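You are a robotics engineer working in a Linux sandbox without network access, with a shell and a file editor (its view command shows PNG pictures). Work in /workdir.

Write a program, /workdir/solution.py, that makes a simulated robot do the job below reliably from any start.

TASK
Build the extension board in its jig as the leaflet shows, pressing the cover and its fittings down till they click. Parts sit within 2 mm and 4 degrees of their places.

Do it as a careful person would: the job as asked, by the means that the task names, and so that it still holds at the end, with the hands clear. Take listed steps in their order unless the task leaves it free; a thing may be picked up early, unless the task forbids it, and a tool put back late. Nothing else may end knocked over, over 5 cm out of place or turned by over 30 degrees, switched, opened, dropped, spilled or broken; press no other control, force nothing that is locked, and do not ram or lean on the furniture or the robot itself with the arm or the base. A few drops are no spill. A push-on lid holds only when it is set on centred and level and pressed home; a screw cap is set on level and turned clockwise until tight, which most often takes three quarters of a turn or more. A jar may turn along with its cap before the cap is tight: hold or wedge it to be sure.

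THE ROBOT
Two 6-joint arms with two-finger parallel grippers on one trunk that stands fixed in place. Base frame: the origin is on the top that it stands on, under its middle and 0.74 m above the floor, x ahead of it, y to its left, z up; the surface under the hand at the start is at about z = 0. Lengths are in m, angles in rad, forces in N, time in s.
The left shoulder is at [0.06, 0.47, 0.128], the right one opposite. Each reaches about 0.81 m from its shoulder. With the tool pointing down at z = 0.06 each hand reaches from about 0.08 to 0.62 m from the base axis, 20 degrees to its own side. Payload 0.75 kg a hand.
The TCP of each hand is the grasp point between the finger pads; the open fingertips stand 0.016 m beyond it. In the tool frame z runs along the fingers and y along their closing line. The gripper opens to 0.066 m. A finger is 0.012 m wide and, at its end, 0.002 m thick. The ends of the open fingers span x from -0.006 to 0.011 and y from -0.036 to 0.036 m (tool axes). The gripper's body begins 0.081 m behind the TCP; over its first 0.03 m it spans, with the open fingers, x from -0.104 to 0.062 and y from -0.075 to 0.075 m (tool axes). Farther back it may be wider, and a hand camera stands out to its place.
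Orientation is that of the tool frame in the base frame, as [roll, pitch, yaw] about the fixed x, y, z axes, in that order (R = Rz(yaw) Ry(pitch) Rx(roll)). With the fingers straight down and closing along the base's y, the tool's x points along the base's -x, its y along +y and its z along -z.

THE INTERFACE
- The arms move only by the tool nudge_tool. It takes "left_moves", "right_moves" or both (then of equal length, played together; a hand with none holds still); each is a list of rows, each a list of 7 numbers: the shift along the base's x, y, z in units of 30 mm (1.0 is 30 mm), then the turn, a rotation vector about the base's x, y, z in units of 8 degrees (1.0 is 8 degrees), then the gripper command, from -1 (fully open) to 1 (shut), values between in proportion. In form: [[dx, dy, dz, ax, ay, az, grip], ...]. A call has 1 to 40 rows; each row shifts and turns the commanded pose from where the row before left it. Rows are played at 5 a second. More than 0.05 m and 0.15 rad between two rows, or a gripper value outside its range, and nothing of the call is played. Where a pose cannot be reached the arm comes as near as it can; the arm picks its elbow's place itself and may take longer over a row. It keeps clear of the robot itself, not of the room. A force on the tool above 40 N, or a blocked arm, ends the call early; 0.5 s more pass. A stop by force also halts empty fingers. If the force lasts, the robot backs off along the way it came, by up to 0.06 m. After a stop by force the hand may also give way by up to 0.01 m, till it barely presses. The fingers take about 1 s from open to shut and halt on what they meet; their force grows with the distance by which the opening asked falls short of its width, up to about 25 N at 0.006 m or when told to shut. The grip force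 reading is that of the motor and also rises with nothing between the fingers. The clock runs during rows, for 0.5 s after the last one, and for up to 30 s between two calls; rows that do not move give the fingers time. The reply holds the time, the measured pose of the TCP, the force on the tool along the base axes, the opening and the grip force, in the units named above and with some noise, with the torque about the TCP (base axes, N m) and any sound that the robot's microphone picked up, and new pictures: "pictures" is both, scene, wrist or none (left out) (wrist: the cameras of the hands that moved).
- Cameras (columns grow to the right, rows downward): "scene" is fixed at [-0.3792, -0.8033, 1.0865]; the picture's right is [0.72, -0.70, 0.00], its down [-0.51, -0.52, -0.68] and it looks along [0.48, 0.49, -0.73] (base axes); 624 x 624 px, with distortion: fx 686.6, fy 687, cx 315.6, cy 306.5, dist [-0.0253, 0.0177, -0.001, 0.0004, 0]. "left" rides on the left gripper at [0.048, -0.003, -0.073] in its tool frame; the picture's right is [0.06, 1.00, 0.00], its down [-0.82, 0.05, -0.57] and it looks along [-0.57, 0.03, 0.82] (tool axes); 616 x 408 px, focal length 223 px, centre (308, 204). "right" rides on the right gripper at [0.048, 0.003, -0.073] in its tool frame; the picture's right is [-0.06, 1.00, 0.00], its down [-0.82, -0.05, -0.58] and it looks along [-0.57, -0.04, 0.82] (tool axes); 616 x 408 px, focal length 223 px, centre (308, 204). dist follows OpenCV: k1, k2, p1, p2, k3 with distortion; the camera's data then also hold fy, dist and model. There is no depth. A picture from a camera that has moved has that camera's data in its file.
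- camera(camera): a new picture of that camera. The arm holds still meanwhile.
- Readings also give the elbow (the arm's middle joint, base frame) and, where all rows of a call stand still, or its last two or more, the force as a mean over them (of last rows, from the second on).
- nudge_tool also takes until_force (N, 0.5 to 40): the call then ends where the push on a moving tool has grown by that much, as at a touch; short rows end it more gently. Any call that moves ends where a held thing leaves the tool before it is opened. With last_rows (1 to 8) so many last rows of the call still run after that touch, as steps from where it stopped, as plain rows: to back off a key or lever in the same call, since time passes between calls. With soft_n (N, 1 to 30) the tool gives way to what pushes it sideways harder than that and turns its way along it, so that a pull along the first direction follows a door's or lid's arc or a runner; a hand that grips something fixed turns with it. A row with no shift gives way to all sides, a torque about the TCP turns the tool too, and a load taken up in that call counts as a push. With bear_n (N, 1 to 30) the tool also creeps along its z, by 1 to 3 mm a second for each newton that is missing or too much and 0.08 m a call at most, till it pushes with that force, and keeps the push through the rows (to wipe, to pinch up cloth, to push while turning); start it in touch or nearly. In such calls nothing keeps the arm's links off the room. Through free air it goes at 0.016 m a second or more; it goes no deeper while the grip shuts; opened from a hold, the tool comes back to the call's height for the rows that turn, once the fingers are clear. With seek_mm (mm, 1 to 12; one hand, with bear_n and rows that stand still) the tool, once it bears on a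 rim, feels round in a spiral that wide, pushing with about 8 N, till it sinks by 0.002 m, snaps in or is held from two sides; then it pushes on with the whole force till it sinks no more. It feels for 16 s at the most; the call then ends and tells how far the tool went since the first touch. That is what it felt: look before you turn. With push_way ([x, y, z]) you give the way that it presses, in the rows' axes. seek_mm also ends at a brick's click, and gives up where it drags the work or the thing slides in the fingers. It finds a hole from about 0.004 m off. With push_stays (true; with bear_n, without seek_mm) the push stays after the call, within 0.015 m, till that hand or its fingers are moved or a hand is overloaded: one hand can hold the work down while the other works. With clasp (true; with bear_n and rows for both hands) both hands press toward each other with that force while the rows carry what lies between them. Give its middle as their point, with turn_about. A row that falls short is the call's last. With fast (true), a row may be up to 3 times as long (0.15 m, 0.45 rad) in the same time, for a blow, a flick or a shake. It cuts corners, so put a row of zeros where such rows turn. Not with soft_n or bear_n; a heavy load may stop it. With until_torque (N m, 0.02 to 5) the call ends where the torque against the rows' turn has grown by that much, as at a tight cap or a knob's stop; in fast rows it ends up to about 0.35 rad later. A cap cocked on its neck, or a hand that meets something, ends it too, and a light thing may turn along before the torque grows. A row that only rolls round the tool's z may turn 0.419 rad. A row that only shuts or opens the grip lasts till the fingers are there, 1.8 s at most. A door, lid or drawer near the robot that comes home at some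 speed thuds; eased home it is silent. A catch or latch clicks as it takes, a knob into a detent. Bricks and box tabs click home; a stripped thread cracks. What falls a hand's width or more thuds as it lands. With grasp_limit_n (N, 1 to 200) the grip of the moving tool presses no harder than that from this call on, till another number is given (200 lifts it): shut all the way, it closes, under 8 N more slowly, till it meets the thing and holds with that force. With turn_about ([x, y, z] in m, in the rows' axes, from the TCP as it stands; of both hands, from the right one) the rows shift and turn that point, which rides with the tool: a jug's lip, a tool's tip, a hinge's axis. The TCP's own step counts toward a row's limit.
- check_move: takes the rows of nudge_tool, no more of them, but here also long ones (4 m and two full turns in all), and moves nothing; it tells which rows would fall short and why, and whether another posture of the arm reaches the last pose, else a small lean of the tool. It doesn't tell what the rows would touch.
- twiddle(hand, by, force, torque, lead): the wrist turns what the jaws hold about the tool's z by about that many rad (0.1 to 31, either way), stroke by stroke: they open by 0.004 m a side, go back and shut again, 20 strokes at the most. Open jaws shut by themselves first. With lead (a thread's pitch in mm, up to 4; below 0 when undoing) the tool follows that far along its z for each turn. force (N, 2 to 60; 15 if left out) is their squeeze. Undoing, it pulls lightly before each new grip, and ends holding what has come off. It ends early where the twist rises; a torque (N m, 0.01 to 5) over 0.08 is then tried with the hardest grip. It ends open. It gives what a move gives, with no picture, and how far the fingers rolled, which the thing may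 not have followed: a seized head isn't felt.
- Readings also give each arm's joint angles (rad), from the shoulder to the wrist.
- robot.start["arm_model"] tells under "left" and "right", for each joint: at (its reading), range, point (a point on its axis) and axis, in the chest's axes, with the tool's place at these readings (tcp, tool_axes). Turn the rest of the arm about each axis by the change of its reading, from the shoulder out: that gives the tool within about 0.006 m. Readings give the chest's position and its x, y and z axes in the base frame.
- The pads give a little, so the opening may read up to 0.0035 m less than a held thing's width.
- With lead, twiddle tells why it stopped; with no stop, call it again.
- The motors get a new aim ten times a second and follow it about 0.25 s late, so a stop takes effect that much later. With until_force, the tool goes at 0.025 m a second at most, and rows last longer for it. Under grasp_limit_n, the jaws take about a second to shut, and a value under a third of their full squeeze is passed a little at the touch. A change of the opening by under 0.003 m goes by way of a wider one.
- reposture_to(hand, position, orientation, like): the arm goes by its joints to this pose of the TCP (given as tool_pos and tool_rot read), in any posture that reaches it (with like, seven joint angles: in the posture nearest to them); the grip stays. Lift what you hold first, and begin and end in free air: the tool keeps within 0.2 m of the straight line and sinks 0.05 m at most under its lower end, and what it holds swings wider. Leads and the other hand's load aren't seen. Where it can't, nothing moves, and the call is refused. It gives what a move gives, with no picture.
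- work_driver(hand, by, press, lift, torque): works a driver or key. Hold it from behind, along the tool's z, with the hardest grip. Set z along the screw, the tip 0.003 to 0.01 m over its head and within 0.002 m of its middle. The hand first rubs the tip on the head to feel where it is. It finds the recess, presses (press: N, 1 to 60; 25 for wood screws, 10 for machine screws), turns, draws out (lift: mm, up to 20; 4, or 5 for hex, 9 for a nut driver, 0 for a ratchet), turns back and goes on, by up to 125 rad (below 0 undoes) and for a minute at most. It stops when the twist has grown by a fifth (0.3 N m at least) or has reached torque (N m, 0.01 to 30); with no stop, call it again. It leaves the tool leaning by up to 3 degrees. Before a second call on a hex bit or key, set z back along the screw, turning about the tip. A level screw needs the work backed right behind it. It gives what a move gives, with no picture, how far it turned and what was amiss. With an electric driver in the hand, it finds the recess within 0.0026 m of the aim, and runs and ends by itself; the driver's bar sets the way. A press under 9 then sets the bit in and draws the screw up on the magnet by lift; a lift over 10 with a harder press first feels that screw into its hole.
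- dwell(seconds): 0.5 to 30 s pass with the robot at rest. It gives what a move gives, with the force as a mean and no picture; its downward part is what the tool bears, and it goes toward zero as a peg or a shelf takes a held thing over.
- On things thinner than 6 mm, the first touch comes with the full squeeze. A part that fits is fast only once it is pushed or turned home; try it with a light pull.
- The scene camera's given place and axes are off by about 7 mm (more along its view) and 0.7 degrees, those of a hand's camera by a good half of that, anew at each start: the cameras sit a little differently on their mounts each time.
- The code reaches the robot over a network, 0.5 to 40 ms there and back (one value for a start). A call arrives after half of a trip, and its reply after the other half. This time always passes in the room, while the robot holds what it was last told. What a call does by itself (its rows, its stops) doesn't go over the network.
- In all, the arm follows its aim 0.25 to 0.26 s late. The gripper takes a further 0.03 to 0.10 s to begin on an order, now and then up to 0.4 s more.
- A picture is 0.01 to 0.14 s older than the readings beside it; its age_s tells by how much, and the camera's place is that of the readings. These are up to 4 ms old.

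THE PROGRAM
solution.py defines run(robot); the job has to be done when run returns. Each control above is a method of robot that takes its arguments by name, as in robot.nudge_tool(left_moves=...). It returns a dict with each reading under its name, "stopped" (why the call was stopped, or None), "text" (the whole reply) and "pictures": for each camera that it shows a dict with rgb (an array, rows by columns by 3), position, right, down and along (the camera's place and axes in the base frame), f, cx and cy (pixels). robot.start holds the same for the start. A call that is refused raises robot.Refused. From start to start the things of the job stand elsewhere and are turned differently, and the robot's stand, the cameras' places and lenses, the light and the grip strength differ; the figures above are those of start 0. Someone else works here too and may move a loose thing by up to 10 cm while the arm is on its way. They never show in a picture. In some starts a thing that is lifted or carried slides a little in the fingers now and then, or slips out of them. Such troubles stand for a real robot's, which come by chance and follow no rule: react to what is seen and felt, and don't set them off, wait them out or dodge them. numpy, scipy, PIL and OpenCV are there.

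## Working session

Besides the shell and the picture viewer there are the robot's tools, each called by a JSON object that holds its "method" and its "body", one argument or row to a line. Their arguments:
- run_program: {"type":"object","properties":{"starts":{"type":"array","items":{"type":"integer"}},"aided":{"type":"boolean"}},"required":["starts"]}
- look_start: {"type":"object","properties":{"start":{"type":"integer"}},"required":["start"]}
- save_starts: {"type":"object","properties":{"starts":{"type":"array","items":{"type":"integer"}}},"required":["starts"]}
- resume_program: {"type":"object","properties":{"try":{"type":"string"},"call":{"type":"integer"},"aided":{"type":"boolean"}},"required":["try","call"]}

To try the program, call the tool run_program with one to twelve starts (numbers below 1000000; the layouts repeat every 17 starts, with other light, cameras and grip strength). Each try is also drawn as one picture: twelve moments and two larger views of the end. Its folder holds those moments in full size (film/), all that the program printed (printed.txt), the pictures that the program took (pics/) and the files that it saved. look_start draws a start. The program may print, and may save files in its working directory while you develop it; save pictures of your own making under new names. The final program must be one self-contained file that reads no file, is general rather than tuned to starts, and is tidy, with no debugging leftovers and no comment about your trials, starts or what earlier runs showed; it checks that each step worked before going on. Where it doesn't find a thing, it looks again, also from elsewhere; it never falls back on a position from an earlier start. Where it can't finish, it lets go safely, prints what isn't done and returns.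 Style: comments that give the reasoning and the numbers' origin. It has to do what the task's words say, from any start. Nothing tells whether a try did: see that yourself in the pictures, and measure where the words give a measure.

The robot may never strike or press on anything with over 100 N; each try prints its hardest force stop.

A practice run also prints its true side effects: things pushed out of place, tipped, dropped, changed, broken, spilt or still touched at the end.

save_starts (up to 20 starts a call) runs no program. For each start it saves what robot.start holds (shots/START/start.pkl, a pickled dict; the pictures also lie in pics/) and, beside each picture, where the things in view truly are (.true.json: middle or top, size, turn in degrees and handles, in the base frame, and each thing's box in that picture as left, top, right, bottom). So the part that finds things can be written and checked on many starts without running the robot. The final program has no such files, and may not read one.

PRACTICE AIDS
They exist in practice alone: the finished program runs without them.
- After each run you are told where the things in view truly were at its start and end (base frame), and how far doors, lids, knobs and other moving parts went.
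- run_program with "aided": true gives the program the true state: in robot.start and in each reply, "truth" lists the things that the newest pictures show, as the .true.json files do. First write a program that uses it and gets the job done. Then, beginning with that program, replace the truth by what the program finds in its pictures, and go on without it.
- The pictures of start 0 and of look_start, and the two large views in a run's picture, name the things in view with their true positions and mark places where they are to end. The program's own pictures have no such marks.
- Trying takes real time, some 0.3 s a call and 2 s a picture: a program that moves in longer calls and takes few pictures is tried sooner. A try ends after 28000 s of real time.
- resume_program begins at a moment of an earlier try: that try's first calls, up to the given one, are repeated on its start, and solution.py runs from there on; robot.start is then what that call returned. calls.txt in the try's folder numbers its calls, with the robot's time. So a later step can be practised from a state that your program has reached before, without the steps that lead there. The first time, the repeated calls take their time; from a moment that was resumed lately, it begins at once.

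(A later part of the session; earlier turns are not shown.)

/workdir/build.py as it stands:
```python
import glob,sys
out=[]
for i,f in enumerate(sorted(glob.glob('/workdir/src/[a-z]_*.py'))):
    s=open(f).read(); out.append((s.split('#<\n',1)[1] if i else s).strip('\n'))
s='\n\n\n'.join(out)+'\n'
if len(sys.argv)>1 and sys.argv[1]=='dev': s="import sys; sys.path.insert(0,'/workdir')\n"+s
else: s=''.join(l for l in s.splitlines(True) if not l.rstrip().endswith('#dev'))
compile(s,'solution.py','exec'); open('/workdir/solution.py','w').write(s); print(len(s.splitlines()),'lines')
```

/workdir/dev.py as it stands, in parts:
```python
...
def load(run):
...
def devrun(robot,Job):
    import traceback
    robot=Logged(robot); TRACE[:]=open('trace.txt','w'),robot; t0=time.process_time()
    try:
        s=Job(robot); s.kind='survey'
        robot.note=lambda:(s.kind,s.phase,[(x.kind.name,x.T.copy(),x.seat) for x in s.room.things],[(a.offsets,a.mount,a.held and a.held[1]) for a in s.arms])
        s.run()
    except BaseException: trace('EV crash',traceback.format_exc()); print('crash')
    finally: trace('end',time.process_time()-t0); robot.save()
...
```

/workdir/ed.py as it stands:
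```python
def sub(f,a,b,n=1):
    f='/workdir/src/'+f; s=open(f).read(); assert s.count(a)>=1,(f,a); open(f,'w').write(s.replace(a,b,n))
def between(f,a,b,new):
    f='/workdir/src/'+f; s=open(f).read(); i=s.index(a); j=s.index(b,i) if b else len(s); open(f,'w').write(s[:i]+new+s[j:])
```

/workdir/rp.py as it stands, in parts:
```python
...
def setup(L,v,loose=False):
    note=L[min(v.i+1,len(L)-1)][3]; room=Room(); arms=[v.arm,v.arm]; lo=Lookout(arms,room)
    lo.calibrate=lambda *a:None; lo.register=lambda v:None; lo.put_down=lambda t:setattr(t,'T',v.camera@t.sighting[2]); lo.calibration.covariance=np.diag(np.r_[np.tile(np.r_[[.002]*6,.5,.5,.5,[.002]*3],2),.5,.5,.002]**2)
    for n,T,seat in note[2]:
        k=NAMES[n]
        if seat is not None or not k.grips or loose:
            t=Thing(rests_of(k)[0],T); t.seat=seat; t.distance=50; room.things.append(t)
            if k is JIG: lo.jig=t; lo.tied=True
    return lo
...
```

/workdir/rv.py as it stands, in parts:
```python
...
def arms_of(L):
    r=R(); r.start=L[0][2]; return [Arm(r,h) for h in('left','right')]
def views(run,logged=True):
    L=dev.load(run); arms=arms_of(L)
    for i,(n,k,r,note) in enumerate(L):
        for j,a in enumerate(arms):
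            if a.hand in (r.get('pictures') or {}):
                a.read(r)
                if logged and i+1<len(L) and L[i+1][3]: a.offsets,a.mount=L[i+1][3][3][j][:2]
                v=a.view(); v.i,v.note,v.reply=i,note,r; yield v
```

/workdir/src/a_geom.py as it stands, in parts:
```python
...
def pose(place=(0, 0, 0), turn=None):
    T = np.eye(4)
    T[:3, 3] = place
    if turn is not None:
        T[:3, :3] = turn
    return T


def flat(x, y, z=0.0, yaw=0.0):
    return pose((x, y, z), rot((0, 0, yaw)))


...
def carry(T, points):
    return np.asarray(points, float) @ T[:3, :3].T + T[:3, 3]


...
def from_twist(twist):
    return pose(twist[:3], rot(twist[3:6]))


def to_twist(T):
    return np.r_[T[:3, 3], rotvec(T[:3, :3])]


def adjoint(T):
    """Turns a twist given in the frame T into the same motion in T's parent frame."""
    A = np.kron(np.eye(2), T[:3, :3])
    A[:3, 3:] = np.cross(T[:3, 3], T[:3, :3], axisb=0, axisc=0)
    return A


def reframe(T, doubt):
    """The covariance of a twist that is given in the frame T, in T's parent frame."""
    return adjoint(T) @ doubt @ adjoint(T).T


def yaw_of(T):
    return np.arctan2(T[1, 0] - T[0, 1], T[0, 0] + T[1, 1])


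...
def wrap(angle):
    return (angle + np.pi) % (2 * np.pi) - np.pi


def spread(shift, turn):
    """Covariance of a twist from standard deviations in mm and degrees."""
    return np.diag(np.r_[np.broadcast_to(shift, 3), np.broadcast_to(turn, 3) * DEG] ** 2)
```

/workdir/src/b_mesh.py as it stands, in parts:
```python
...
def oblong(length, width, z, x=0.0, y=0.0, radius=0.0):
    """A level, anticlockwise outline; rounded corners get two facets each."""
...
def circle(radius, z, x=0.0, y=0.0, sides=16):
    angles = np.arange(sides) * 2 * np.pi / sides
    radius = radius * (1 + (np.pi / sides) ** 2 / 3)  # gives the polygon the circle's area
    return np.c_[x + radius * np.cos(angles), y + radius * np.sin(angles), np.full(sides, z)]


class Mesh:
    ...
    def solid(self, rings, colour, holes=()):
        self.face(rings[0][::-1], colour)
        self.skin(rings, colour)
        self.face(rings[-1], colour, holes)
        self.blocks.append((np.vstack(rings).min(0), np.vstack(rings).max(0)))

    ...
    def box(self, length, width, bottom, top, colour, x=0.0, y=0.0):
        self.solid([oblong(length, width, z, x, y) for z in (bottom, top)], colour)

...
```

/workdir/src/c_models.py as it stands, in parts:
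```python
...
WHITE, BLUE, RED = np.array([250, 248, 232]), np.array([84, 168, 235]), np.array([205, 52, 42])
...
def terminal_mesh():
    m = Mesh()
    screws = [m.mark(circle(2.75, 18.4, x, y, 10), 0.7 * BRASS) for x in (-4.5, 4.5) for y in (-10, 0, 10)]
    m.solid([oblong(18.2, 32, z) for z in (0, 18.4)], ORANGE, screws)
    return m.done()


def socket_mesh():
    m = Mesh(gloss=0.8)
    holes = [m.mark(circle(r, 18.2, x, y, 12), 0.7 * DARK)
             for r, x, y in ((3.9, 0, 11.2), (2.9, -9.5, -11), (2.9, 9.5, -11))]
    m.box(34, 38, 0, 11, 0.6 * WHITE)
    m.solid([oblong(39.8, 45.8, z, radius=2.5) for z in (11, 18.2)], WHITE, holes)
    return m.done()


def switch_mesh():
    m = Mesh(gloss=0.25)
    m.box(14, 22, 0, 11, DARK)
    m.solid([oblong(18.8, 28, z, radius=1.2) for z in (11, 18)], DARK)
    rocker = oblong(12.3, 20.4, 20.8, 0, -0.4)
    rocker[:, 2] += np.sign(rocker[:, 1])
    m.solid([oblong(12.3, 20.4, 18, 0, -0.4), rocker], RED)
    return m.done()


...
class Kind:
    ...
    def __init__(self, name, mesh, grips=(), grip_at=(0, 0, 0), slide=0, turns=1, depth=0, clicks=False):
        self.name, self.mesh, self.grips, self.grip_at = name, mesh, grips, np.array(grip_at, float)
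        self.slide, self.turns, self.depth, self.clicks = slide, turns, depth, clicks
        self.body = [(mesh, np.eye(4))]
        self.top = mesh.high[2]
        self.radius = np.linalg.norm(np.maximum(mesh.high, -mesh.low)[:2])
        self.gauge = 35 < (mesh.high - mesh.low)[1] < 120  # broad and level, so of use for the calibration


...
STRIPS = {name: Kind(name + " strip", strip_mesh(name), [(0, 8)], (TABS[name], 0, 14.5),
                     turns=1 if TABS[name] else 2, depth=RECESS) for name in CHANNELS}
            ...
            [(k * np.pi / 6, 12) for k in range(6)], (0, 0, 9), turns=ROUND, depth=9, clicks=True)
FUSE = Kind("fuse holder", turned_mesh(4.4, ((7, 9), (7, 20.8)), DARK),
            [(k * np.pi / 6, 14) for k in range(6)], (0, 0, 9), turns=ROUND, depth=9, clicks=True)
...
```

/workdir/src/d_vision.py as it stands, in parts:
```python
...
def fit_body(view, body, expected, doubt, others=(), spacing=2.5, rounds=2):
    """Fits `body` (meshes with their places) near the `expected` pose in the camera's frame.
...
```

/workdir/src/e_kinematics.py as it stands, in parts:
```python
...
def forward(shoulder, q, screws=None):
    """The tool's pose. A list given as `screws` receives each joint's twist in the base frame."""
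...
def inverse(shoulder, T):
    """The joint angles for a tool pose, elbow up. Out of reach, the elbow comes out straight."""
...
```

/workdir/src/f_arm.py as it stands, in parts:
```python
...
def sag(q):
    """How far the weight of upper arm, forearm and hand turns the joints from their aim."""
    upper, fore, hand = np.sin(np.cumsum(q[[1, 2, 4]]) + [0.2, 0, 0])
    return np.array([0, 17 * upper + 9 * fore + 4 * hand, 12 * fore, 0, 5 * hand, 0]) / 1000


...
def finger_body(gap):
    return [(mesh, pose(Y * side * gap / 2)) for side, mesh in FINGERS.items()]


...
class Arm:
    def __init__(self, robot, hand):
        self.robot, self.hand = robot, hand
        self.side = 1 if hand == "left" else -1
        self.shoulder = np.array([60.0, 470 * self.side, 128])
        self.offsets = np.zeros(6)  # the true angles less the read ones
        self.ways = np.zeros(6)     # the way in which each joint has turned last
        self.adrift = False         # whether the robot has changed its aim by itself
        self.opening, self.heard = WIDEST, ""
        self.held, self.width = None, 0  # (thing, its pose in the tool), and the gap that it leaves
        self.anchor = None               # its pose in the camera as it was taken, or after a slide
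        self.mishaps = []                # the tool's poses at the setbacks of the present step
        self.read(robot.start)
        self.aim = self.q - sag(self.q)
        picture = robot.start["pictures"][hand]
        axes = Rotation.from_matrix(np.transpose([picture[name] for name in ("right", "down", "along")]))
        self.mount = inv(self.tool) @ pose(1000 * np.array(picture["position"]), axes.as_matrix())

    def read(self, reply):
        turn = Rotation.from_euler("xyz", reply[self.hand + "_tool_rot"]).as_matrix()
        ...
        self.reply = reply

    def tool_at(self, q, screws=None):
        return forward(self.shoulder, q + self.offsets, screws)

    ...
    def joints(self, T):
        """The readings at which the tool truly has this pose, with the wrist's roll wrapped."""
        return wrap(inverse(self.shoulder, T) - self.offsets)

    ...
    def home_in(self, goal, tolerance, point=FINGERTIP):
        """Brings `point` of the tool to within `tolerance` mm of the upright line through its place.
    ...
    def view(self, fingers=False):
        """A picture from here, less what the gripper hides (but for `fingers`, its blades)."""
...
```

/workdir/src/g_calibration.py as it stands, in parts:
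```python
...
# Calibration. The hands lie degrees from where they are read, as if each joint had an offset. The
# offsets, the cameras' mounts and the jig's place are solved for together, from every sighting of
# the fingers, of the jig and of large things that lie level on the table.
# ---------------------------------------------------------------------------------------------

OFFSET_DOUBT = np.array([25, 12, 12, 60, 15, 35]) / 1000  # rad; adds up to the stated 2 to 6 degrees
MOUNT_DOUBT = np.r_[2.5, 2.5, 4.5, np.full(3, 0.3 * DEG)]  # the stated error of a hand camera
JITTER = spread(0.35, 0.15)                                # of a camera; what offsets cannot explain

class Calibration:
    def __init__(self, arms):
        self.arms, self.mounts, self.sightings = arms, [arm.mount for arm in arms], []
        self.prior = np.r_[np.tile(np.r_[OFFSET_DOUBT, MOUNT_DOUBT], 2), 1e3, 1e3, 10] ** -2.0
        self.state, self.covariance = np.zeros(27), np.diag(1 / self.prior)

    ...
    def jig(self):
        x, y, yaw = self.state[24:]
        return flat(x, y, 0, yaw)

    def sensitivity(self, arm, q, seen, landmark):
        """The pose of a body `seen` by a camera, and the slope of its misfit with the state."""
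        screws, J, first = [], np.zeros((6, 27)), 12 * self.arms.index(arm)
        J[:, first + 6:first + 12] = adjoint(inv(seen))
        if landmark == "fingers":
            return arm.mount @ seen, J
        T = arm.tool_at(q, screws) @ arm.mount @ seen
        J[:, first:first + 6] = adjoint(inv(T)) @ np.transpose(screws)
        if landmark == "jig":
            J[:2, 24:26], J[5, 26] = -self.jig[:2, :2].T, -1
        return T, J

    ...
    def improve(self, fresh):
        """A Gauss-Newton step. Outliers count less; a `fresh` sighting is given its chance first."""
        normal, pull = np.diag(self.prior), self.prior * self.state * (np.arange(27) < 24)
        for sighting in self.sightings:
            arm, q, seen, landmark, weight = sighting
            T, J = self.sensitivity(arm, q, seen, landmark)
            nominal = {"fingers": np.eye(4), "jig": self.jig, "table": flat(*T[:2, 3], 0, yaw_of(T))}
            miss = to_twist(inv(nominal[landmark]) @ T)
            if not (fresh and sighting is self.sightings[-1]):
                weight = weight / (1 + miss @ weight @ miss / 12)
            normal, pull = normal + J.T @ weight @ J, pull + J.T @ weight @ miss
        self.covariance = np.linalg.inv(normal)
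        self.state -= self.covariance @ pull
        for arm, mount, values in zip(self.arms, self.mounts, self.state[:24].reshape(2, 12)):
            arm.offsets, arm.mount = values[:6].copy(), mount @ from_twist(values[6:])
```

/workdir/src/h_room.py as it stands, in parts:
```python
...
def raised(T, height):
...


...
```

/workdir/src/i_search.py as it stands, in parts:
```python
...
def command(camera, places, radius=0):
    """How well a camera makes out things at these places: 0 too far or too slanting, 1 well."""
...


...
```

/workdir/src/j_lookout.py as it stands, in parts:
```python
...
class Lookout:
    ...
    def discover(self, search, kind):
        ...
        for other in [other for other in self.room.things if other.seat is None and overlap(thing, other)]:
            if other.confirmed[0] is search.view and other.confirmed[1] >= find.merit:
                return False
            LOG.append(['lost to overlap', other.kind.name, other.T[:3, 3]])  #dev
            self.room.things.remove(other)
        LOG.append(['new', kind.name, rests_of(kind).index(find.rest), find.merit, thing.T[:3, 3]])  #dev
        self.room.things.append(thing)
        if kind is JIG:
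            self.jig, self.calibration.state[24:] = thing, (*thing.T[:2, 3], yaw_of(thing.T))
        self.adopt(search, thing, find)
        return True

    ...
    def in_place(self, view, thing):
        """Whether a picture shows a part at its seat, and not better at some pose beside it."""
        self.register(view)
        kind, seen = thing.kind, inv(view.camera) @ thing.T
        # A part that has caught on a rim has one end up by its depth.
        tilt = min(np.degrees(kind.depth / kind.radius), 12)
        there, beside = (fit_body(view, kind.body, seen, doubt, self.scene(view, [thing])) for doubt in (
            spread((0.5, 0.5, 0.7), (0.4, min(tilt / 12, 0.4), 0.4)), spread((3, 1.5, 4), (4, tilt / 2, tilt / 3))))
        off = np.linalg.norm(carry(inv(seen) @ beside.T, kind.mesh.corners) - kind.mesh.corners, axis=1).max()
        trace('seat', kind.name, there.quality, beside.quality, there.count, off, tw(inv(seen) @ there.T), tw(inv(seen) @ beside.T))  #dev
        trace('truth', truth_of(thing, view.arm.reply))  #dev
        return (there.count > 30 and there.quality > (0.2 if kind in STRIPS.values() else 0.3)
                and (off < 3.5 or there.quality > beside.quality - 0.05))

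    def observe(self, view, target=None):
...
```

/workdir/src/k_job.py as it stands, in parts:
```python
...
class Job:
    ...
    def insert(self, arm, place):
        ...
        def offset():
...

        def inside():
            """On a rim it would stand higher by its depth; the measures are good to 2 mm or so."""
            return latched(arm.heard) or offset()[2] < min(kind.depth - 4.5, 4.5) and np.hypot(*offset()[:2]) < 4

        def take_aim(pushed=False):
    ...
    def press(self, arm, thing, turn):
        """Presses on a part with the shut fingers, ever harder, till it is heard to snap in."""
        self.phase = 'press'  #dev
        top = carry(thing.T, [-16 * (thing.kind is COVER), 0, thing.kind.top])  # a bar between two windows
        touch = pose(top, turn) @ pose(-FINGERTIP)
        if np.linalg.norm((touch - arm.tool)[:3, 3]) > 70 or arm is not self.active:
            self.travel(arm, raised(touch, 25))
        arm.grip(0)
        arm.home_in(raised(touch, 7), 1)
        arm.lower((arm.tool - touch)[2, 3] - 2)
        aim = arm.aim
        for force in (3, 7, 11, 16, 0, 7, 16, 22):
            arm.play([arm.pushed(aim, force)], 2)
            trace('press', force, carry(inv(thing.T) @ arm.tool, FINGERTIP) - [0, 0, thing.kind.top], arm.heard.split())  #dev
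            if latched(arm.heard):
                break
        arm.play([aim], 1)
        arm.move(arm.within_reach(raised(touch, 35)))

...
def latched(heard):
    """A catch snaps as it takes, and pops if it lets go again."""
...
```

```bash
cd /workdir && export OMP_NUM_THREADS=1 OPENBLAS_NUM_THREADS=1; cat > sg.py <<'E'
import sys,pickle; from rv import *
from j_lookout import *
NAMES={k.name:k for k in SOUGHT}
for run in sys.argv[1:]:
    L=dev.load(run); S=[]; arms0=arms_of(L)
    for v in views(run):
        if not v.note or v.i+1>=len(L): continue
        note=L[v.i+1][3]; held=any(h[2] is not None for h in note[3]); hand=int(v.arm.hand=='right')
        if v.i<5:
            vv=v.arm.view(fingers=True); f=fit_body(vv,finger_body(v.arm.gap),inv(v.arm.mount),spread(2,.5))
            if f.quality>.45: S.append((v.i,hand,v.q,'fingers',f.T,f.information,f.gradient,'fingers',None,v.note[1]))
            continue
        items=[(NAMES[n],T,s) for n,T,s in note[2] if n!='leaflet']
        for k,T,s in items:
            if not(k is JIG or k.gauge and s is None and T[2,3]<1 and not held) or command(v.camera,T[None,:3,3],k.radius)[0]<=0: continue
            body=k.body+([(kk.mesh,inv(T)@TT) for kk,TT,ss in items if ss is not None] if k is JIG else [])
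            oth=[(kk.mesh,inv(v.camera)@TT) for kk,TT,ss in items if TT is not T and not(k is JIG and ss is not None)]
            f=fit_body(v,body,inv(v.camera)@T,spread(3,.8),oth)
            if f.quality>(.35 if k is JIG else .5) and f.count>60: S.append((v.i,hand,v.q,'jig' if k is JIG else 'table',f.T,f.information,f.gradient,k.name,T,v.note[1]))
    pickle.dump((S,[a.mount for a in arms0]),open(f'v/sg_{run}.pkl','wb')); print(run,len(S))
E
time (python sg.py 022_start17 022_start19 022_start20 & python sg.py 022_start21 022_start23 021_start18; wait)
```

```text
022_start21 147
022_start23 109
021_start18 68
022_start17 126
022_start19 115
022_start20 157
real	0m43.449s
user	1m18.119s
sys	0m0.400s
```

```bash
cd /workdir && export OMP_NUM_THREADS=1 OPENBLAS_NUM_THREADS=1; cat > sg2.py <<'E'
import sys,pickle,glob; from rv import *
from g_calibration import *
SH=[np.array([60,470*s,128.]) for s in(1,-1)]
def feats(q,mode):
    """6 x n matrix: joint offsets per parameter, and the parameters' sd"""
    F=[np.eye(6)[j] for j in range(6)]; sd=list(OFFSET_DOUBT); s=sag(q)
    if 's' in mode:
        for j,d in((1,.5),(2,.5),(4,.5)): F.append(np.eye(6)[j]*s[j]); sd.append(d)
    if 'g' in mode:
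        for j,m in enumerate((0,.1,1.6,0,1.4,0)): F.append(np.eye(6)[j]*(q[j]-m)); sd.append(GS)
    if 'c' in mode:
        for j in range(6):
            for fn in(np.sin,np.cos): F.append(np.eye(6)[j]*fn(q[j])); sd.append(GS)
    return np.array(F).T,np.array(sd)
def run(S,mounts,mode):
    n=len(feats(np.zeros(6),mode)[1]); per=n+6+(3 if 'b' in mode else 0); N=2*per+3; x=np.zeros(N)
    sd=np.r_[feats(np.zeros(6),mode)[1],MOUNT_DOUBT,[1.5,.004,.004][:per-n-6]]; prior=np.r_[sd,sd,1e3,1e3,10]**-2.
    J0=[s[8] for s in S if s[3]=='jig'][-1]; x[-3:]=*J0[:2,3],yaw_of(J0); use=[]; out=[]
    def lin(h,q,seen,lm):
        o=h*per; F=feats(q,mode)[0]; M=mounts[h]@from_twist(x[o+n:o+n+6]); J=np.zeros((6,N)); J[:,o+n:o+n+6]=adjoint(inv(seen))
        if lm=='fingers': return to_twist(M@seen),J
        sc=[]; T=forward(SH[h],q+F@x[o:o+n],sc)@M@seen
        if 'b' in mode:
            B=pose(SH[h])@from_twist(np.r_[0,0,x[o+n+6:o+n+9],0])@pose(-SH[h]); T=B@T; J[:,o+n+6:o+n+9]=(adjoint(inv(T)@pose(SH[h])))[:,2:5]
        J[:,o:o+n]=adjoint(inv(T))@np.transpose(sc)@F; jig=flat(x[-3],x[-2],0,x[-1])
        if lm=='jig': J[:2,-3:-1],J[5,-1]=-jig[:2,:2].T,-1
        return to_twist(inv(jig if lm=='jig' else flat(*T[:2,3],0,yaw_of(T)))@T),J
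    last=-9
    for i,h,q,lm,T,info,g,name,TT,ph in S:
        noise=np.linalg.inv(info+np.linalg.inv(spread(30,20))); seen=T@from_twist(noise@g); noise+=reframe(inv(T),JITTER)
        if lm=='table': noise+=spread((1e3,1e3,.3),(.2,.2,1e3))
        if name=='socket': seen=seen@pose((0,0,-1))
        if i>20 and np.linalg.norm(T[:3,3])<200: out.append((lm,ph,lin(h,q,seen,lm)[0]))
        use.append((h,q,seen,lm,np.linalg.inv(noise)))
        if i>20 and lm=='jig' and len(use)%3: continue
        for it in range(2):
            A=np.diag(prior); b=prior*x*(np.arange(N)<N-3)
            for u in use:
                m,J=lin(*u[:4]); W=u[4]
                if it or u is not use[-1]: W=W/(1+m@W@m/12)
                A=A+J.T@W@J; b=b+J.T@W@m
            x=x-np.linalg.solve(A,b)
    return out,x
GS=.008
for mode in sys.argv[1:]:
    O=[]
    for f in sorted(glob.glob('v/sg_*')):
        S,m=pickle.load(open(f,'rb')); o,x=run(S,m,mode); O+=o
        if mode=='s': print(x[6:9],x[21:24])
    t=np.array([m for lm,ph,m in O if lm=='table' and ph in('hover','close')]); j=np.array([m for lm,ph,m in O if lm=='jig'])
    print(mode,'table z rms %.2f max %.1f'%(np.sqrt((t[:,2]**2).mean()),np.abs(t[:,2]).max()),'jig',np.sqrt((j**2).mean(0))*[1,1,1,57,57,57],flush=True)
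E
time (python sg2.py o s g > o0 & python sg2.py sb sc sgb > o1; wait); cat o0 o1
```

```text
o table z rms 1.95 max 6.0 jig [1.45 1.07 1.38 0.55 0.29 0.17]
[ 0.01 -0.15  0.01] [0.15 0.1  0.  ]
[-0.12  0.05  0.18] [ 0.13  0.08 -0.1 ]
[ 0.16  0.01 -0.26] [0.15 0.73 0.33]
[ 0.04 -0.41 -0.03] [-0.07  0.27 -0.03]
[0.19 0.06 0.12] [ 0.13  0.72 -0.2 ]
[ 0.11 -0.12  0.32] [ 0.04 -0.02  0.16]
s table z rms 1.95 max 6.3 jig [1.44 1.06 1.4  0.55 0.29 0.17]
g table z rms 1.93 max 6.2 jig [1.44 0.96 1.47 0.54 0.29 0.2 ]
sb table z rms 0.94 max 5.7 jig [1.39 0.99 1.33 0.5  0.27 0.17]
sc table z rms 1.95 max 5.8 jig [1.44 0.92 1.46 0.54 0.29 0.2 ]
sgb table z rms 0.94 max 5.7 jig [1.41 0.89 1.41 0.5  0.27 0.19]
real	1m40.167s
user	3m4.132s
sys	0m0.160s
```

```bash
cd /workdir && export OMP_NUM_THREADS=1 OPENBLAS_NUM_THREADS=1; sed -i "s/\[1.5,.004,.004\]/([2.5,.008,.008] if 'w' in mode else [.01,.008,.008] if 'n' in mode else [1.5,.004,.004])/; s/if mode=='s': print(x\[6:9\],x\[21:24\])/if mode=='bw': print(x[12:15]*[1,1e3,1e3],x[27:30]*[1,1e3,1e3],'offs',x[:6]*1e3,'worst',max(abs(m[2]) for lm,ph,m in o if lm=='table').round(1))/" sg2.py; time (python sg2.py bw b > o0 & python sg2.py bn > o1; wait); cat o0 o1
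```

```text
[1.2  3.62 3.03] [-1.07  3.01  3.75] offs [  9.96  -0.69  -4.7  -25.19   0.38  -5.51] worst 0.2
[ 0.02 -1.96 -2.73] [0.6  1.94 4.01] offs [  3.23   4.38  -8.96  -6.14   9.48 -60.66] worst 1.0
[ -0.42  -2.99 -11.5 ] [  0.67  -8.88 -12.58] offs [ 20.68   4.96   5.97 -72.81  -3.75  18.07] worst 6.0
[ 0.67 -1.92 -2.25] [ 0.27 -3.37  6.18] offs [-19.13  -2.03   7.31  12.67 -41.04   1.58] worst 2.0
[1.51 2.21 4.33] [0.16 3.59 3.75] offs [ 15.73  -7.62   0.24 -24.48 -13.45 -35.8 ] worst 1.6
[-0.17  4.66 -3.88] [ 0.23 -1.48 -0.6 ] offs [-19.74   2.24  -3.07  35.55  25.25 -15.11] worst 1.4
bw table z rms 0.98 max 6.0 jig [1.39 1.   1.34 0.49 0.26 0.17]
b table z rms 0.96 max 5.8 jig [1.4  1.   1.34 0.5  0.27 0.17]
bn table z rms 1.00 max 6.0 jig [1.4  0.98 1.34 0.49 0.26 0.17]
real	1m4.095s
user	1m35.874s
sys	0m0.128s
```

```bash
cd /workdir && export OMP_NUM_THREADS=1 OPENBLAS_NUM_THREADS=1; cat > e1.py <<'E'
from ed import *
sub('c_models.py','circle(r, 18.2, x, y, 12)','circle(r, 18.9, x, y, 12)')
sub('c_models.py','''    m.box(34, 38, 0, 11, 0.6 * WHITE)
    m.solid([oblong(39.8, 45.8, z, radius=2.5) for z in (11, 18.2)]''','''    m.box(34, 38, 0, 11.5, 0.6 * WHITE)
    m.solid([oblong(39.8, 45.8, z, radius=2.5) for z in (11.5, 18.9)]''')
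sub('c_models.py','oblong(18.8, 28, z, radius=1.2)','oblong(18.6, 27.7, z, radius=1.2)')
sub('c_models.py','oblong(12.3, 20.4, 20.8, 0, -0.4)','oblong(12.2, 20.2, 20.6, 0, -0.4)')
sub('c_models.py','oblong(12.3, 20.4, 18, 0, -0.4)','oblong(12.2, 20.2, 18, 0, -0.4)')
sub('c_models.py','((7, 9), (7, 20.8))','((6.9, 9), (6.9, 20.8))')
sub('c_models.py','circle(2.75, 18.4, x, y, 10)','circle(2.75, 18.8, x, y, 10)')
sub('c_models.py','oblong(18.2, 32, z) for z in (0, 18.4)','oblong(18.3, 32.1, z) for z in (0, 18.8)')
sub('f_arm.py','''        self.ways = np.zeros(6) ''','''        self.stand = np.eye(4)      # how the whole arm is tilted and raised over the table
        self.ways = np.zeros(6) ''')
sub('f_arm.py','return forward(self.shoulder, q + self.offsets, screws)','return self.stand @ forward(self.shoulder, q + self.offsets, screws)')
sub('f_arm.py','return wrap(inverse(self.shoulder, T) - self.offsets)','return wrap(inverse(self.shoulder, inv(self.stand) @ T) - self.offsets)')
f='g_calibration.py'
sub(f,'''The
# offsets, the cameras' mounts and the jig's place are solved for together, from every sighting of
# the fingers, of the jig and of large things that lie level on the table.''','''The
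# offsets, the cameras' mounts, the tilt of the arms' stands and the jig's place are solved for
# together, from every sighting of the fingers, of the jig and of large things that lie level.''')
sub(f,'''JITTER = ''','''STAND_DOUBT = np.r_[1.5, 0.35 * DEG, 0.35 * DEG]           # in height and about x and y
JITTER = ''')
sub(f,'np.r_[OFFSET_DOUBT, MOUNT_DOUBT], 2)','np.r_[OFFSET_DOUBT, MOUNT_DOUBT, STAND_DOUBT], 2)')
sub(f,'np.zeros(27), np.diag','np.zeros(len(self.prior)), np.diag')
sub(f,'self.state[24:]','self.state[-3:]')
sub(f,'np.zeros((6, 27)), 12 * self','np.zeros((6, len(self.state))), 15 * self')
sub(f,'''        if landmark == "jig":
            J[:2, 24:26], J[5, 26] =''','''        J[:, first + 12:first + 15] = adjoint(inv(T) @ pose(arm.shoulder))[:, 2:5]
        if landmark == "jig":
            J[:2, -3:-1], J[5, -1] =''')
sub(f,'self.prior * self.state * (np.arange(27) < 24)','self.prior * np.r_[self.state[:-3], 0, 0, 0]')
sub(f,'self.state[:24].reshape(2, 12)','self.state[:-3].reshape(2, -1)')
sub(f,'''mount @ from_twist(values[6:])
''','''mount @ from_twist(values[6:12])
            arm.stand = pose(arm.shoulder) @ from_twist(np.r_[0, 0, values[12:], 0]) @ pose(-arm.shoulder)
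''')
sub('j_lookout.py','self.calibration.state[24:]','self.calibration.state[-3:]')
E
python e1.py; sed -i 's/a.held and a.held\[1\])/a.held and a.held[1],a.stand)/' dev.py; python - <<'E'
s=open('/workdir/rv.py').read()
s=s.replace("a.offsets,a.mount=L[i+1][3][3][j][:2]","a.offsets,a.mount,_,a.stand=(*L[i+1][3][3][j],np.eye(4))[:4]")
open('/workdir/rv.py','w').write(s)
s=open('/workdir/rp.py').read()
s=s.replace(".5,.5,.5,[.002]*3],2)",".5,.5,.5,[.002]*3,.3,.001,.001],2)")
open('/workdir/rp.py','w').write(s)
E
grep -v "home\|reject\|board" runs/022_start21/trace.txt | awk '$1>=166 && $1<=222' | cut -c1-140 | head -60
```

```text
166 fit socket 0 0.92 0.76 172 6.52 [607.6 -419.2 0.0]
166 plan socket right -0.29 52 [607.2 -418.8 0.0] [0.0 -4.0 -26.5 0.0 0.0 90.0] [307.2 -33.2 39.0]
167 fit socket 0 0.93 0.66 219 10.18 [607.4 -418.4 0.0]
167 plan socket right -0.29 52 [607.0 -418.4 0.0] [0.0 -4.0 -26.5 0.0 0.0 90.0] [307.3 -33.1 39.0]
172 grasp 39.10 [-1.2 0.1 1.1 0.0 0.2 0.1] [-6.0 -4.6 0.5 -0.2 0.0 0.0]
173 hand 0.49 0.58 214 [0.5 -0.3 -1.1 -0.0 -0.4 -0.2] [1.1 -0.3 -2.3 0.1 0.7 -0.3] 39.10
173 truth [-6.6 -3.9 -0.3 0.1 0.0 0.6]
174 hand 0.31 0.55 215 [1.2 -0.3 -0.4 -0.0 -0.1 -0.1] [2.2 -0.2 -3.6 0.1 -0.6 -0.0] 39.10
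174 EV slid
174 truth [-7.5 -3.1 0.0 0.3 1.0 0.2]
174 reg 0.36 2615 [0.1 1.0 -0.2 0.3 -0.1 -0.1]
175 hand 0.57 0.56 222 [0.3 0.0 -0.3 0.0 0.4 0.2] [0.4 0.0 -0.3 0.0 0.9 0.2] 39.10
175 truth [-8.4 -3.1 -0.2 0.4 1.0 0.5]
175 reg 0.38 2472 [0.6 1.1 -0.3 0.3 -0.3 -0.1]
182 over [0.4 -0.1 12.0 0.1 -0.1 -0.2]
184 in [-0.3 -0.0 6.8 0.4 0.4 -0.3] () [-8.4 -2.9 -0.7 0.1 1.0 0.5]
185 EV seek None (-0.00 -0.00 0.00)
185 in [1.0 -0.2 7.1 0.9 1.7 -0.1] () [-8.2 -2.4 -0.0 -0.1 2.0 1.7]
185 EV blocked socket
186 EV adrift [4.2 -3.7 -2.5 1.8 -8.6 -5.4]
187 hand 0.55 0.55 223 [0.3 0.0 -0.2 0.0 0.3 0.1] [0.5 0.0 -0.2 0.0 1.2 0.2] 39.10
187 truth [-8.4 -2.7 -0.6 0.2 1.0 0.4]
187 reg 0.31 2429 [0.7 1.1 0.2 0.4 -0.3 0.0]
190 over [0.4 -0.0 12.7 -0.1 -0.0 -0.1]
193 in [-0.2 0.2 6.0 0.2 0.3 -0.1] () [-8.1 -2.6 -0.3 -0.1 1.0 0.4]
194 EV seek None (0.00 -0.00 0.00)
194 in [0.7 0.9 6.5 0.6 1.4 0.5] () [-7.8 -2.5 0.3 0.3 2.0 1.3]
194 EV blocked socket
195 EV adrift [4.9 -14.2 14.0 4.5 -13.2 -4.9]
196 hand 0.52 0.51 224 [0.2 0.0 -0.2 0.0 0.3 0.1] [0.6 0.0 0.1 -0.0 2.4 0.2] 39.10
196 truth [-8.1 -2.9 0.2 0.4 1.0 0.5]
196 reg 0.33 2430 [0.4 1.1 -0.6 0.2 -0.0 0.0]
202 over [-0.3 0.0 15.0 -0.1 0.0 0.1]
204 in [-1.3 0.2 9.5 0.1 0.3 -0.0] () [-7.5 -2.6 -0.6 -0.2 1.0 0.3]
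205 EV seek None (-0.00 -0.00 -0.00)
205 in [0.4 -0.3 7.0 0.6 1.5 0.1] () [-7.9 -2.8 -0.0 -0.3 2.0 1.6]
205 EV blocked socket
206 EV adrift [8.7 1.4 -1.3 2.6 -12.2 -4.5]
206 EV setback socket insert the socket does not go in
206 == socket 429.30
208 hand 0.56 0.58 224 [0.3 0.0 -0.2 0.0 0.4 0.1] [0.4 0.0 -0.2 0.0 0.7 0.1] 39.10
208 truth [-7.9 -3.2 -0.9 0.1 0.0 0.2]
214 plan socket right 0.71 52 [422.3 -60.6 0.0] [0.0 -4.0 -26.5 0.0 0.0 90.0] [307.3 -33.6 38.5]
215 reg 0.56 1114 [0.7 0.3 -0.1 0.1 -0.0 0.1]
215 fit socket 0 0.94 0.82 168 3.33 [422.1 -60.1 0.0]
215 fit socket 0 0.95 0.81 168 3.33 [421.8 -59.8 0.0]
215 fit socket 2 0.96 0.48 227 0.05 [422.7 -60.5 19.0]
215 plan socket right -0.29 52 [422.0 -60.2 0.0] [0.0 -4.0 -26.5 0.0 0.0 90.0] [306.3 -33.4 39.0]
216 reg 0.47 897 [0.7 -0.2 0.6 0.0 -0.1 0.0]
216 fit socket 0 0.76 0.63 223 6.82 [422.0 -60.1 0.0]
216 fit socket 0 0.76 0.63 223 3.48 [422.2 -60.3 0.0]
216 fit socket 2 0.87 0.31 284 0.02 [420.9 -58.0 19.0]
216 plan socket right -0.29 52 [421.9 -60.1 0.0] [0.0 -4.0 -26.5 0.0 0.0 90.0] [306.1 -33.4 39.0]
```

```bash
cd /workdir && export OMP_NUM_THREADS=1 OPENBLAS_NUM_THREADS=1; grep -v "home\|reject\|board" runs/022_start17/trace.txt | awk '$1>=262 && $1<=296' | grep -i "switch\|seat\|truth\| in \|hand"| cut -c1-150 | head -40; grep -h "fit switch" runs/022_start{19,21,23}/trace.txt | awk '{printf "%s:%s,%s,%s ",$1,$5,$6,$8}'
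```

```text
262 == switch 329.00
264 fit switch 0 0.72 0.59 173 5.06 [214.4 301.6 0.0]
264 plan switch left 0.63 40 [215.9 300.9 0.0] [-4.0 0.0 -26.5 0.0 0.0 0.0] [251.4 54.5 39.3]
265 fit switch 0 0.71 0.49 152 5.10 [213.4 300.1 0.0]
265 plan switch left 0.55 40 [215.2 300.2 0.0] [-4.0 0.0 -26.5 0.0 0.0 0.0] [251.4 54.5 39.3]
266 fit switch 0 0.67 0.50 132 4.96 [215.8 299.0 0.0]
266 plan switch left 0.14 40 [215.0 300.1 0.0] [-4.0 0.0 -26.5 0.0 0.0 0.0] [251.4 54.5 39.3]
267 fit switch 0 0.64 0.45 180 4.90 [216.5 298.6 0.0]
267 plan switch left 0.38 40 [215.1 300.4 0.0] [-4.0 0.0 -26.5 0.0 0.0 0.0] [251.4 54.5 39.3]
273 hand 0.29 0.39 160 [-0.8 0.2 0.1 0.1 -0.3 0.4] [-1.3 0.2 1.6 0.2 -1.4 -0.2] 27.00
273 truth [0.0 -0.4 1.8 -179.7 0.0 1.5]
274 hand 0.35 0.41 161 [-0.1 0.1 0.2 0.1 -0.0 -0.0] [-0.9 0.0 1.6 0.1 0.9 -0.4] 27.00
274 truth [-0.7 1.6 2.9 179.6 1.0 0.5]
275 hand 0.34 0.38 160 [-0.0 0.1 0.2 0.2 -0.0 -0.2] [-0.7 0.0 1.4 0.1 0.8 -0.1] 27.00
275 truth [-1.1 1.1 2.3 179.9 2.0 0.3]
281 in [1.3 0.8 2.8 0.2 -0.4 0.0] () [-1.3 1.7 2.6 -180.0 0.0 0.3]
283 seat switch 0.42 0.47 176 5.81 [1.0 0.3 2.4 -0.1 0.3 -0.2] [0.9 -1.6 4.1 -6.0 0.9 1.2]
283 truth [-0.5 0.4 5.6 -179.9 0.0 0.2]
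284 seat switch 0.19 0.43 134 7.54 [0.2 0.2 2.4 -0.0 0.0 -0.1] [1.5 -2.4 4.7 -9.0 2.5 0.1]
284 truth [-1.0 0.3 5.7 179.9 0.0 0.0]
286 seat switch 0.14 0.42 167 7.63 [-0.8 -0.5 0.9 0.1 -0.2 0.0] [-4.2 0.7 2.9 -6.4 -1.7 -3.5]
286 truth [-0.8 0.4 5.8 -179.9 0.0 0.1]
286 EV setback switch verify the switch does not lie in its place
286 == switch 720.80
288 fit switch 0 0.46 0.52 137 0.70 [247.4 47.3 50.0]
289 fit switch 0 0.53 0.51 128 0.40 [251.9 63.2 50.1]
289 fit switch 0 0.52 0.51 129 1.40 [251.5 63.8 50.1]
289 plan switch left 1.03 40 [253.0 52.0 43.0] [4.0 0.0 -26.5 -0.0 -0.0 -180.0] [251.8 54.7 39.1]
290 fit switch 0 0.56 0.54 155 0.39 [250.3 56.5 50.4]
290 fit switch 0 0.56 0.54 155 0.05 [250.4 56.5 50.4]
290 plan switch left 5.04 40 [251.2 52.7 39.8] [4.0 0.0 -26.5 -0.0 -0.0 -180.0] [251.7 54.6 39.3]
291 fit switch 0 0.45 0.48 204 0.56 [252.9 57.6 50.5]
291 fit switch 0 0.51 0.48 182 0.18 [251.0 55.1 50.5]
291 plan switch left 0.39 40 [250.9 52.4 43.0] [4.0 0.0 -26.5 -0.0 -0.0 -180.0] [251.6 54.7 39.6]
11:0.73,0.40,0.53 296:0.75,0.38,1.17 297:0.72,0.32,1.08 299:0.72,0.31,1.12 7:0.66,0.48,0.16 29:0.69,0.57,0.22 322:0.75,0.60,0.95 323:0.80,0.54,1.01 324:0.79,0.50,0.79 0:0.63,0.59,0.43 25:0.59,0.57,1.01 273:0.69,0.56,1.67 274:0.72,0.52,1.72 275:0.70,0.43,1.66 
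```

```bash
cd /workdir && for r in 022_start17 022_start19 022_start21 022_start23 021_start17 021_start18; do echo "## $r"; awk '/ == /{k=$3} k=="switch" && (/ in / || / seat / || / press / || /EV/){print} k=="switch" && / truth / && p{print} {p=/ seat /}' runs/$r/trace.txt | cut -c1-120 | tail -9; done
```

```text
## 022_start17
286 truth [-0.8 0.4 5.8 -179.9 0.0 0.1]
286 EV setback switch verify the switch does not lie in its place
298 EV slid
307 in [-0.9 0.0 2.1 -0.2 0.2 0.2] () [-0.8 -2.2 3.3 -0.0 2.0 0.3]
309 seat switch 0.54 0.56 159 4.32 [-1.3 -0.0 2.2 -0.0 -0.5 -0.0] [0.4 0.4 3.4 1.4 -3.6 -0.4]
309 truth [-0.7 -0.0 5.5 0.1 2.0 0.3]
314 press 3 [0.1 2.6 4.0] ()
315 press 7 [-0.2 1.3 1.5] ()
316 press 11 [-0.5 0.5 0.2] (snap)
## 022_start19
313 in [0.3 0.6 6.1 0.3 -0.3 0.1] () [1.1 5.8 -0.3 0.9 1.0 0.4]
314 EV seek and): it sank and bears again, or is (0.00 -0.00 -0.00)
314 in [1.0 1.7 1.9 -0.3 0.3 -0.2] (snap) [0.9 5.6 -1.1 0.2 0.0 0.6]
316 EV adrift [-0.1 12.6 13.5 -1.3 -1.7 0.2]
## 022_start21
338 in [1.0 0.5 2.2 0.1 -0.4 -0.1] () [-6.8 -0.9 2.1 0.0 3.0 0.3]
340 seat switch 0.49 0.51 170 3.02 [0.9 -0.2 1.5 0.2 0.2 -0.3] [0.7 0.7 2.2 3.0 0.0 0.1]
340 truth [-6.4 -1.7 4.3 -0.1 3.0 0.1]
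346 press 3 [0.4 2.9 2.2] ()
347 press 7 [0.8 1.8 0.5] (snap)
## 022_start23
283 EV slid
292 in [1.0 0.3 2.8 -0.0 -0.4 -0.2] () [6.4 2.1 2.7 0.6 2.0 0.5]
294 seat switch 0.48 0.51 170 3.83 [0.9 0.4 2.1 0.1 0.5 -0.1] [-0.1 1.0 2.9 1.9 2.7 0.2]
294 truth [6.9 1.1 5.8 0.4 2.0 0.2]
299 press 3 [0.0 1.4 3.2] ()
300 press 7 [0.4 -0.1 0.1] (snap)
## 021_start17
711 seat switch 0.20 0.21 171 [-0.9 -0.5 1.7 0.1 -0.1 0.3] [0.5 -1.1 2.7 -2.0 -4.2 1.3]
711 truth [-0.6 4.4 5.5 -180.0 34.0 0.2]
712 seat switch 0.24 0.25 141 [-1.3 -0.6 0.9 0.1 -0.3 -0.1] [-0.4 -0.9 1.3 -0.7 -3.4 -0.4]
712 truth [-0.3 4.9 4.8 180.0 34.0 0.5]
712 EV setback switch verify the switch does not lie in its place
734 in [-0.0 0.1 2.9 0.0 -0.2 -0.3] ()
737 seat switch 0.59 0.62 141 [-0.6 -0.5 2.0 0.1 -0.3 -0.1] [0.1 -0.6 2.4 -0.3 -2.3 -0.3]
737 truth [0.5 0.8 5.5 179.3 6.0 0.2]
742 press 3 [2.7 1.5 2.9] (snap)
## 021_start18
```

```bash
cd /workdir && cat runs/02[12]*/trace.txt | awk '/ seat /{k=$3} / truth / && p && $3!="None"{gsub(/[\[\]]/,""); a[k]=a[k] " " $5 "/" $7} {p=/ seat /} END{for(k in a) print k, a[k]}' | cut -c1-400; cat runs/022*/trace.txt | awk '/ == /{k=$3} / press /{gsub(/[\[\]]/,""); if($3==3) a[k]=a[k] " |"; a[k]=a[k] " " $6} END{for(k in a) print k, a[k]}'
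```

```text
switch  5.5/34.0 4.8/34.0 5.5/6.0 5.6/0.0 5.7/0.0 5.8/0.0 5.5/2.0 4.3/3.0 5.8/2.0
socket  1.6/0.0 1.0/0.0 1.1/2.0 -0.3/0.0 -0.3/0.0 -0.0/0.0 6.0/2.0 6.0/2.0 0.6/0.0 1.9/0.0 0.9/0.0 1.3/0.0 0.7/0.0 1.6/0.0 0.3/0.0 0.6/0.0 2.0/0.0 1.2/0.0 1.2/0.0 1.5/0.0 1.3/0.0 1.2/0.0 1.2/0.0 1.1/0.0
terminal  0.2/0.0 0.4/0.0 1.0/0.0 1.0/0.0 0.9/0.0 1.0/0.0
red  0.7/0.0 0.4/0.0 8.7/3.0 0.5/0.0 1.3/0.0 1.3/0.0 1.2/0.0 0.9/0.0
shell  0.5/0.0 0.3/0.0 5.5/3.0 -0.1/0.0 0.4/0.0 0.1/0.0 -0.1/0.0 -0.5/0.0 -0.1/0.0
fuse  0.6/0.0 0.3/0.0 0.9/0.0 0.8/0.0
cover  1.1/0.0 1.4/0.0 0.8/0.0 1.2/0.0 0.8/0.0
black  0.4/0.0 0.0/0.0 -11.3/80.0 -11.3/80.0 0.7/0.0 -0.5/0.0 0.9/0.0 1.2/0.0 0.9/0.0
pilot  1.2/0.0 1.6/0.0 2.3/0.0 1.4/0.0 1.9/0.0
green  4.5/3.0 0.4/0.0 10.1/2.0 0.7/0.0 -0.8/0.0 1.0/10.0 1.1/0.0 0.9/0.0
switch  | 4.0 1.5 0.2 | 2.2 0.5 | 3.2 0.1
socket  | 1.7 | 0.8 | 1.3 | 1.0 | 1.2 | -0.1 | 0.0 | 1.5 | 1.1 | 0.8 | 1.3 | 1.6 | 0.2 | 0.3 | 0.3
fuse  | 1.1 0.9 0.1 | 1.4 1.2 0.1 | 0.9 0.5 -0.0
cover  | 1.5 | 1.6 | 1.5 | 1.6 0.7
pilot  | 1.4 | 1.6 1.4 0.6 | 1.8 | 1.7 0.7
```

```bash
cd /workdir && export OMP_NUM_THREADS=1 OPENBLAS_NUM_THREADS=1; cat > e1.py <<'E'
from ed import *
sub('k_job.py','''            """On a rim it would stand higher by its depth; the measures are good to 2 mm or so."""
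            return latched(arm.heard) or offset()[2] < min(kind.depth - 4.5, 4.5) and np.hypot(*offset()[:2]) < 4
''','''            return latched(arm.heard) or offset()[2] < kind.proud and np.hypot(*offset()[:2]) < 4
''')
sub('c_models.py','''        self.gauge = ''','''        # Any higher than this over its place, it may be standing on the rim; a long one with one end.
        self.proud = depth - 4 if self.radius < 50 else depth / 2 - 0.5
        self.gauge = ''')
sub('k_job.py','arm.home_in(raised(touch, 7), 1)','arm.home_in(raised(touch, 9), 1)')
sub('j_lookout.py','''        off = np.linalg.norm(carry(inv(seen) @ beside.T, kind.mesh.corners) - kind.mesh.corners, axis=1).max()
''','''        off = np.abs(carry(inv(seen) @ beside.T, kind.mesh.corners) - kind.mesh.corners).max(0)
''')
sub('j_lookout.py','''        return (there.count > 30 and there.quality > (0.2 if kind in STRIPS.values() else 0.3)
                and (off < 3.5 or there.quality > beside.quality - 0.05))
''','''        best = beside if (off < [3, 3, kind.proud if kind.clicks else 3]).all() else there
        return best.count > 20 and best.quality > max(beside.quality - 0.05, 0.2 if kind in STRIPS.values() else 0.3)
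''')
sub('j_lookout.py','''"""Whether a picture shows a part at its seat, and not better at some pose beside it."""''','''"""Whether a picture shows a part at its seat or on its catch, and not better somewhere beside."""''')
E
python e1.py; python build.py dev
```

```text
2227 lines
```

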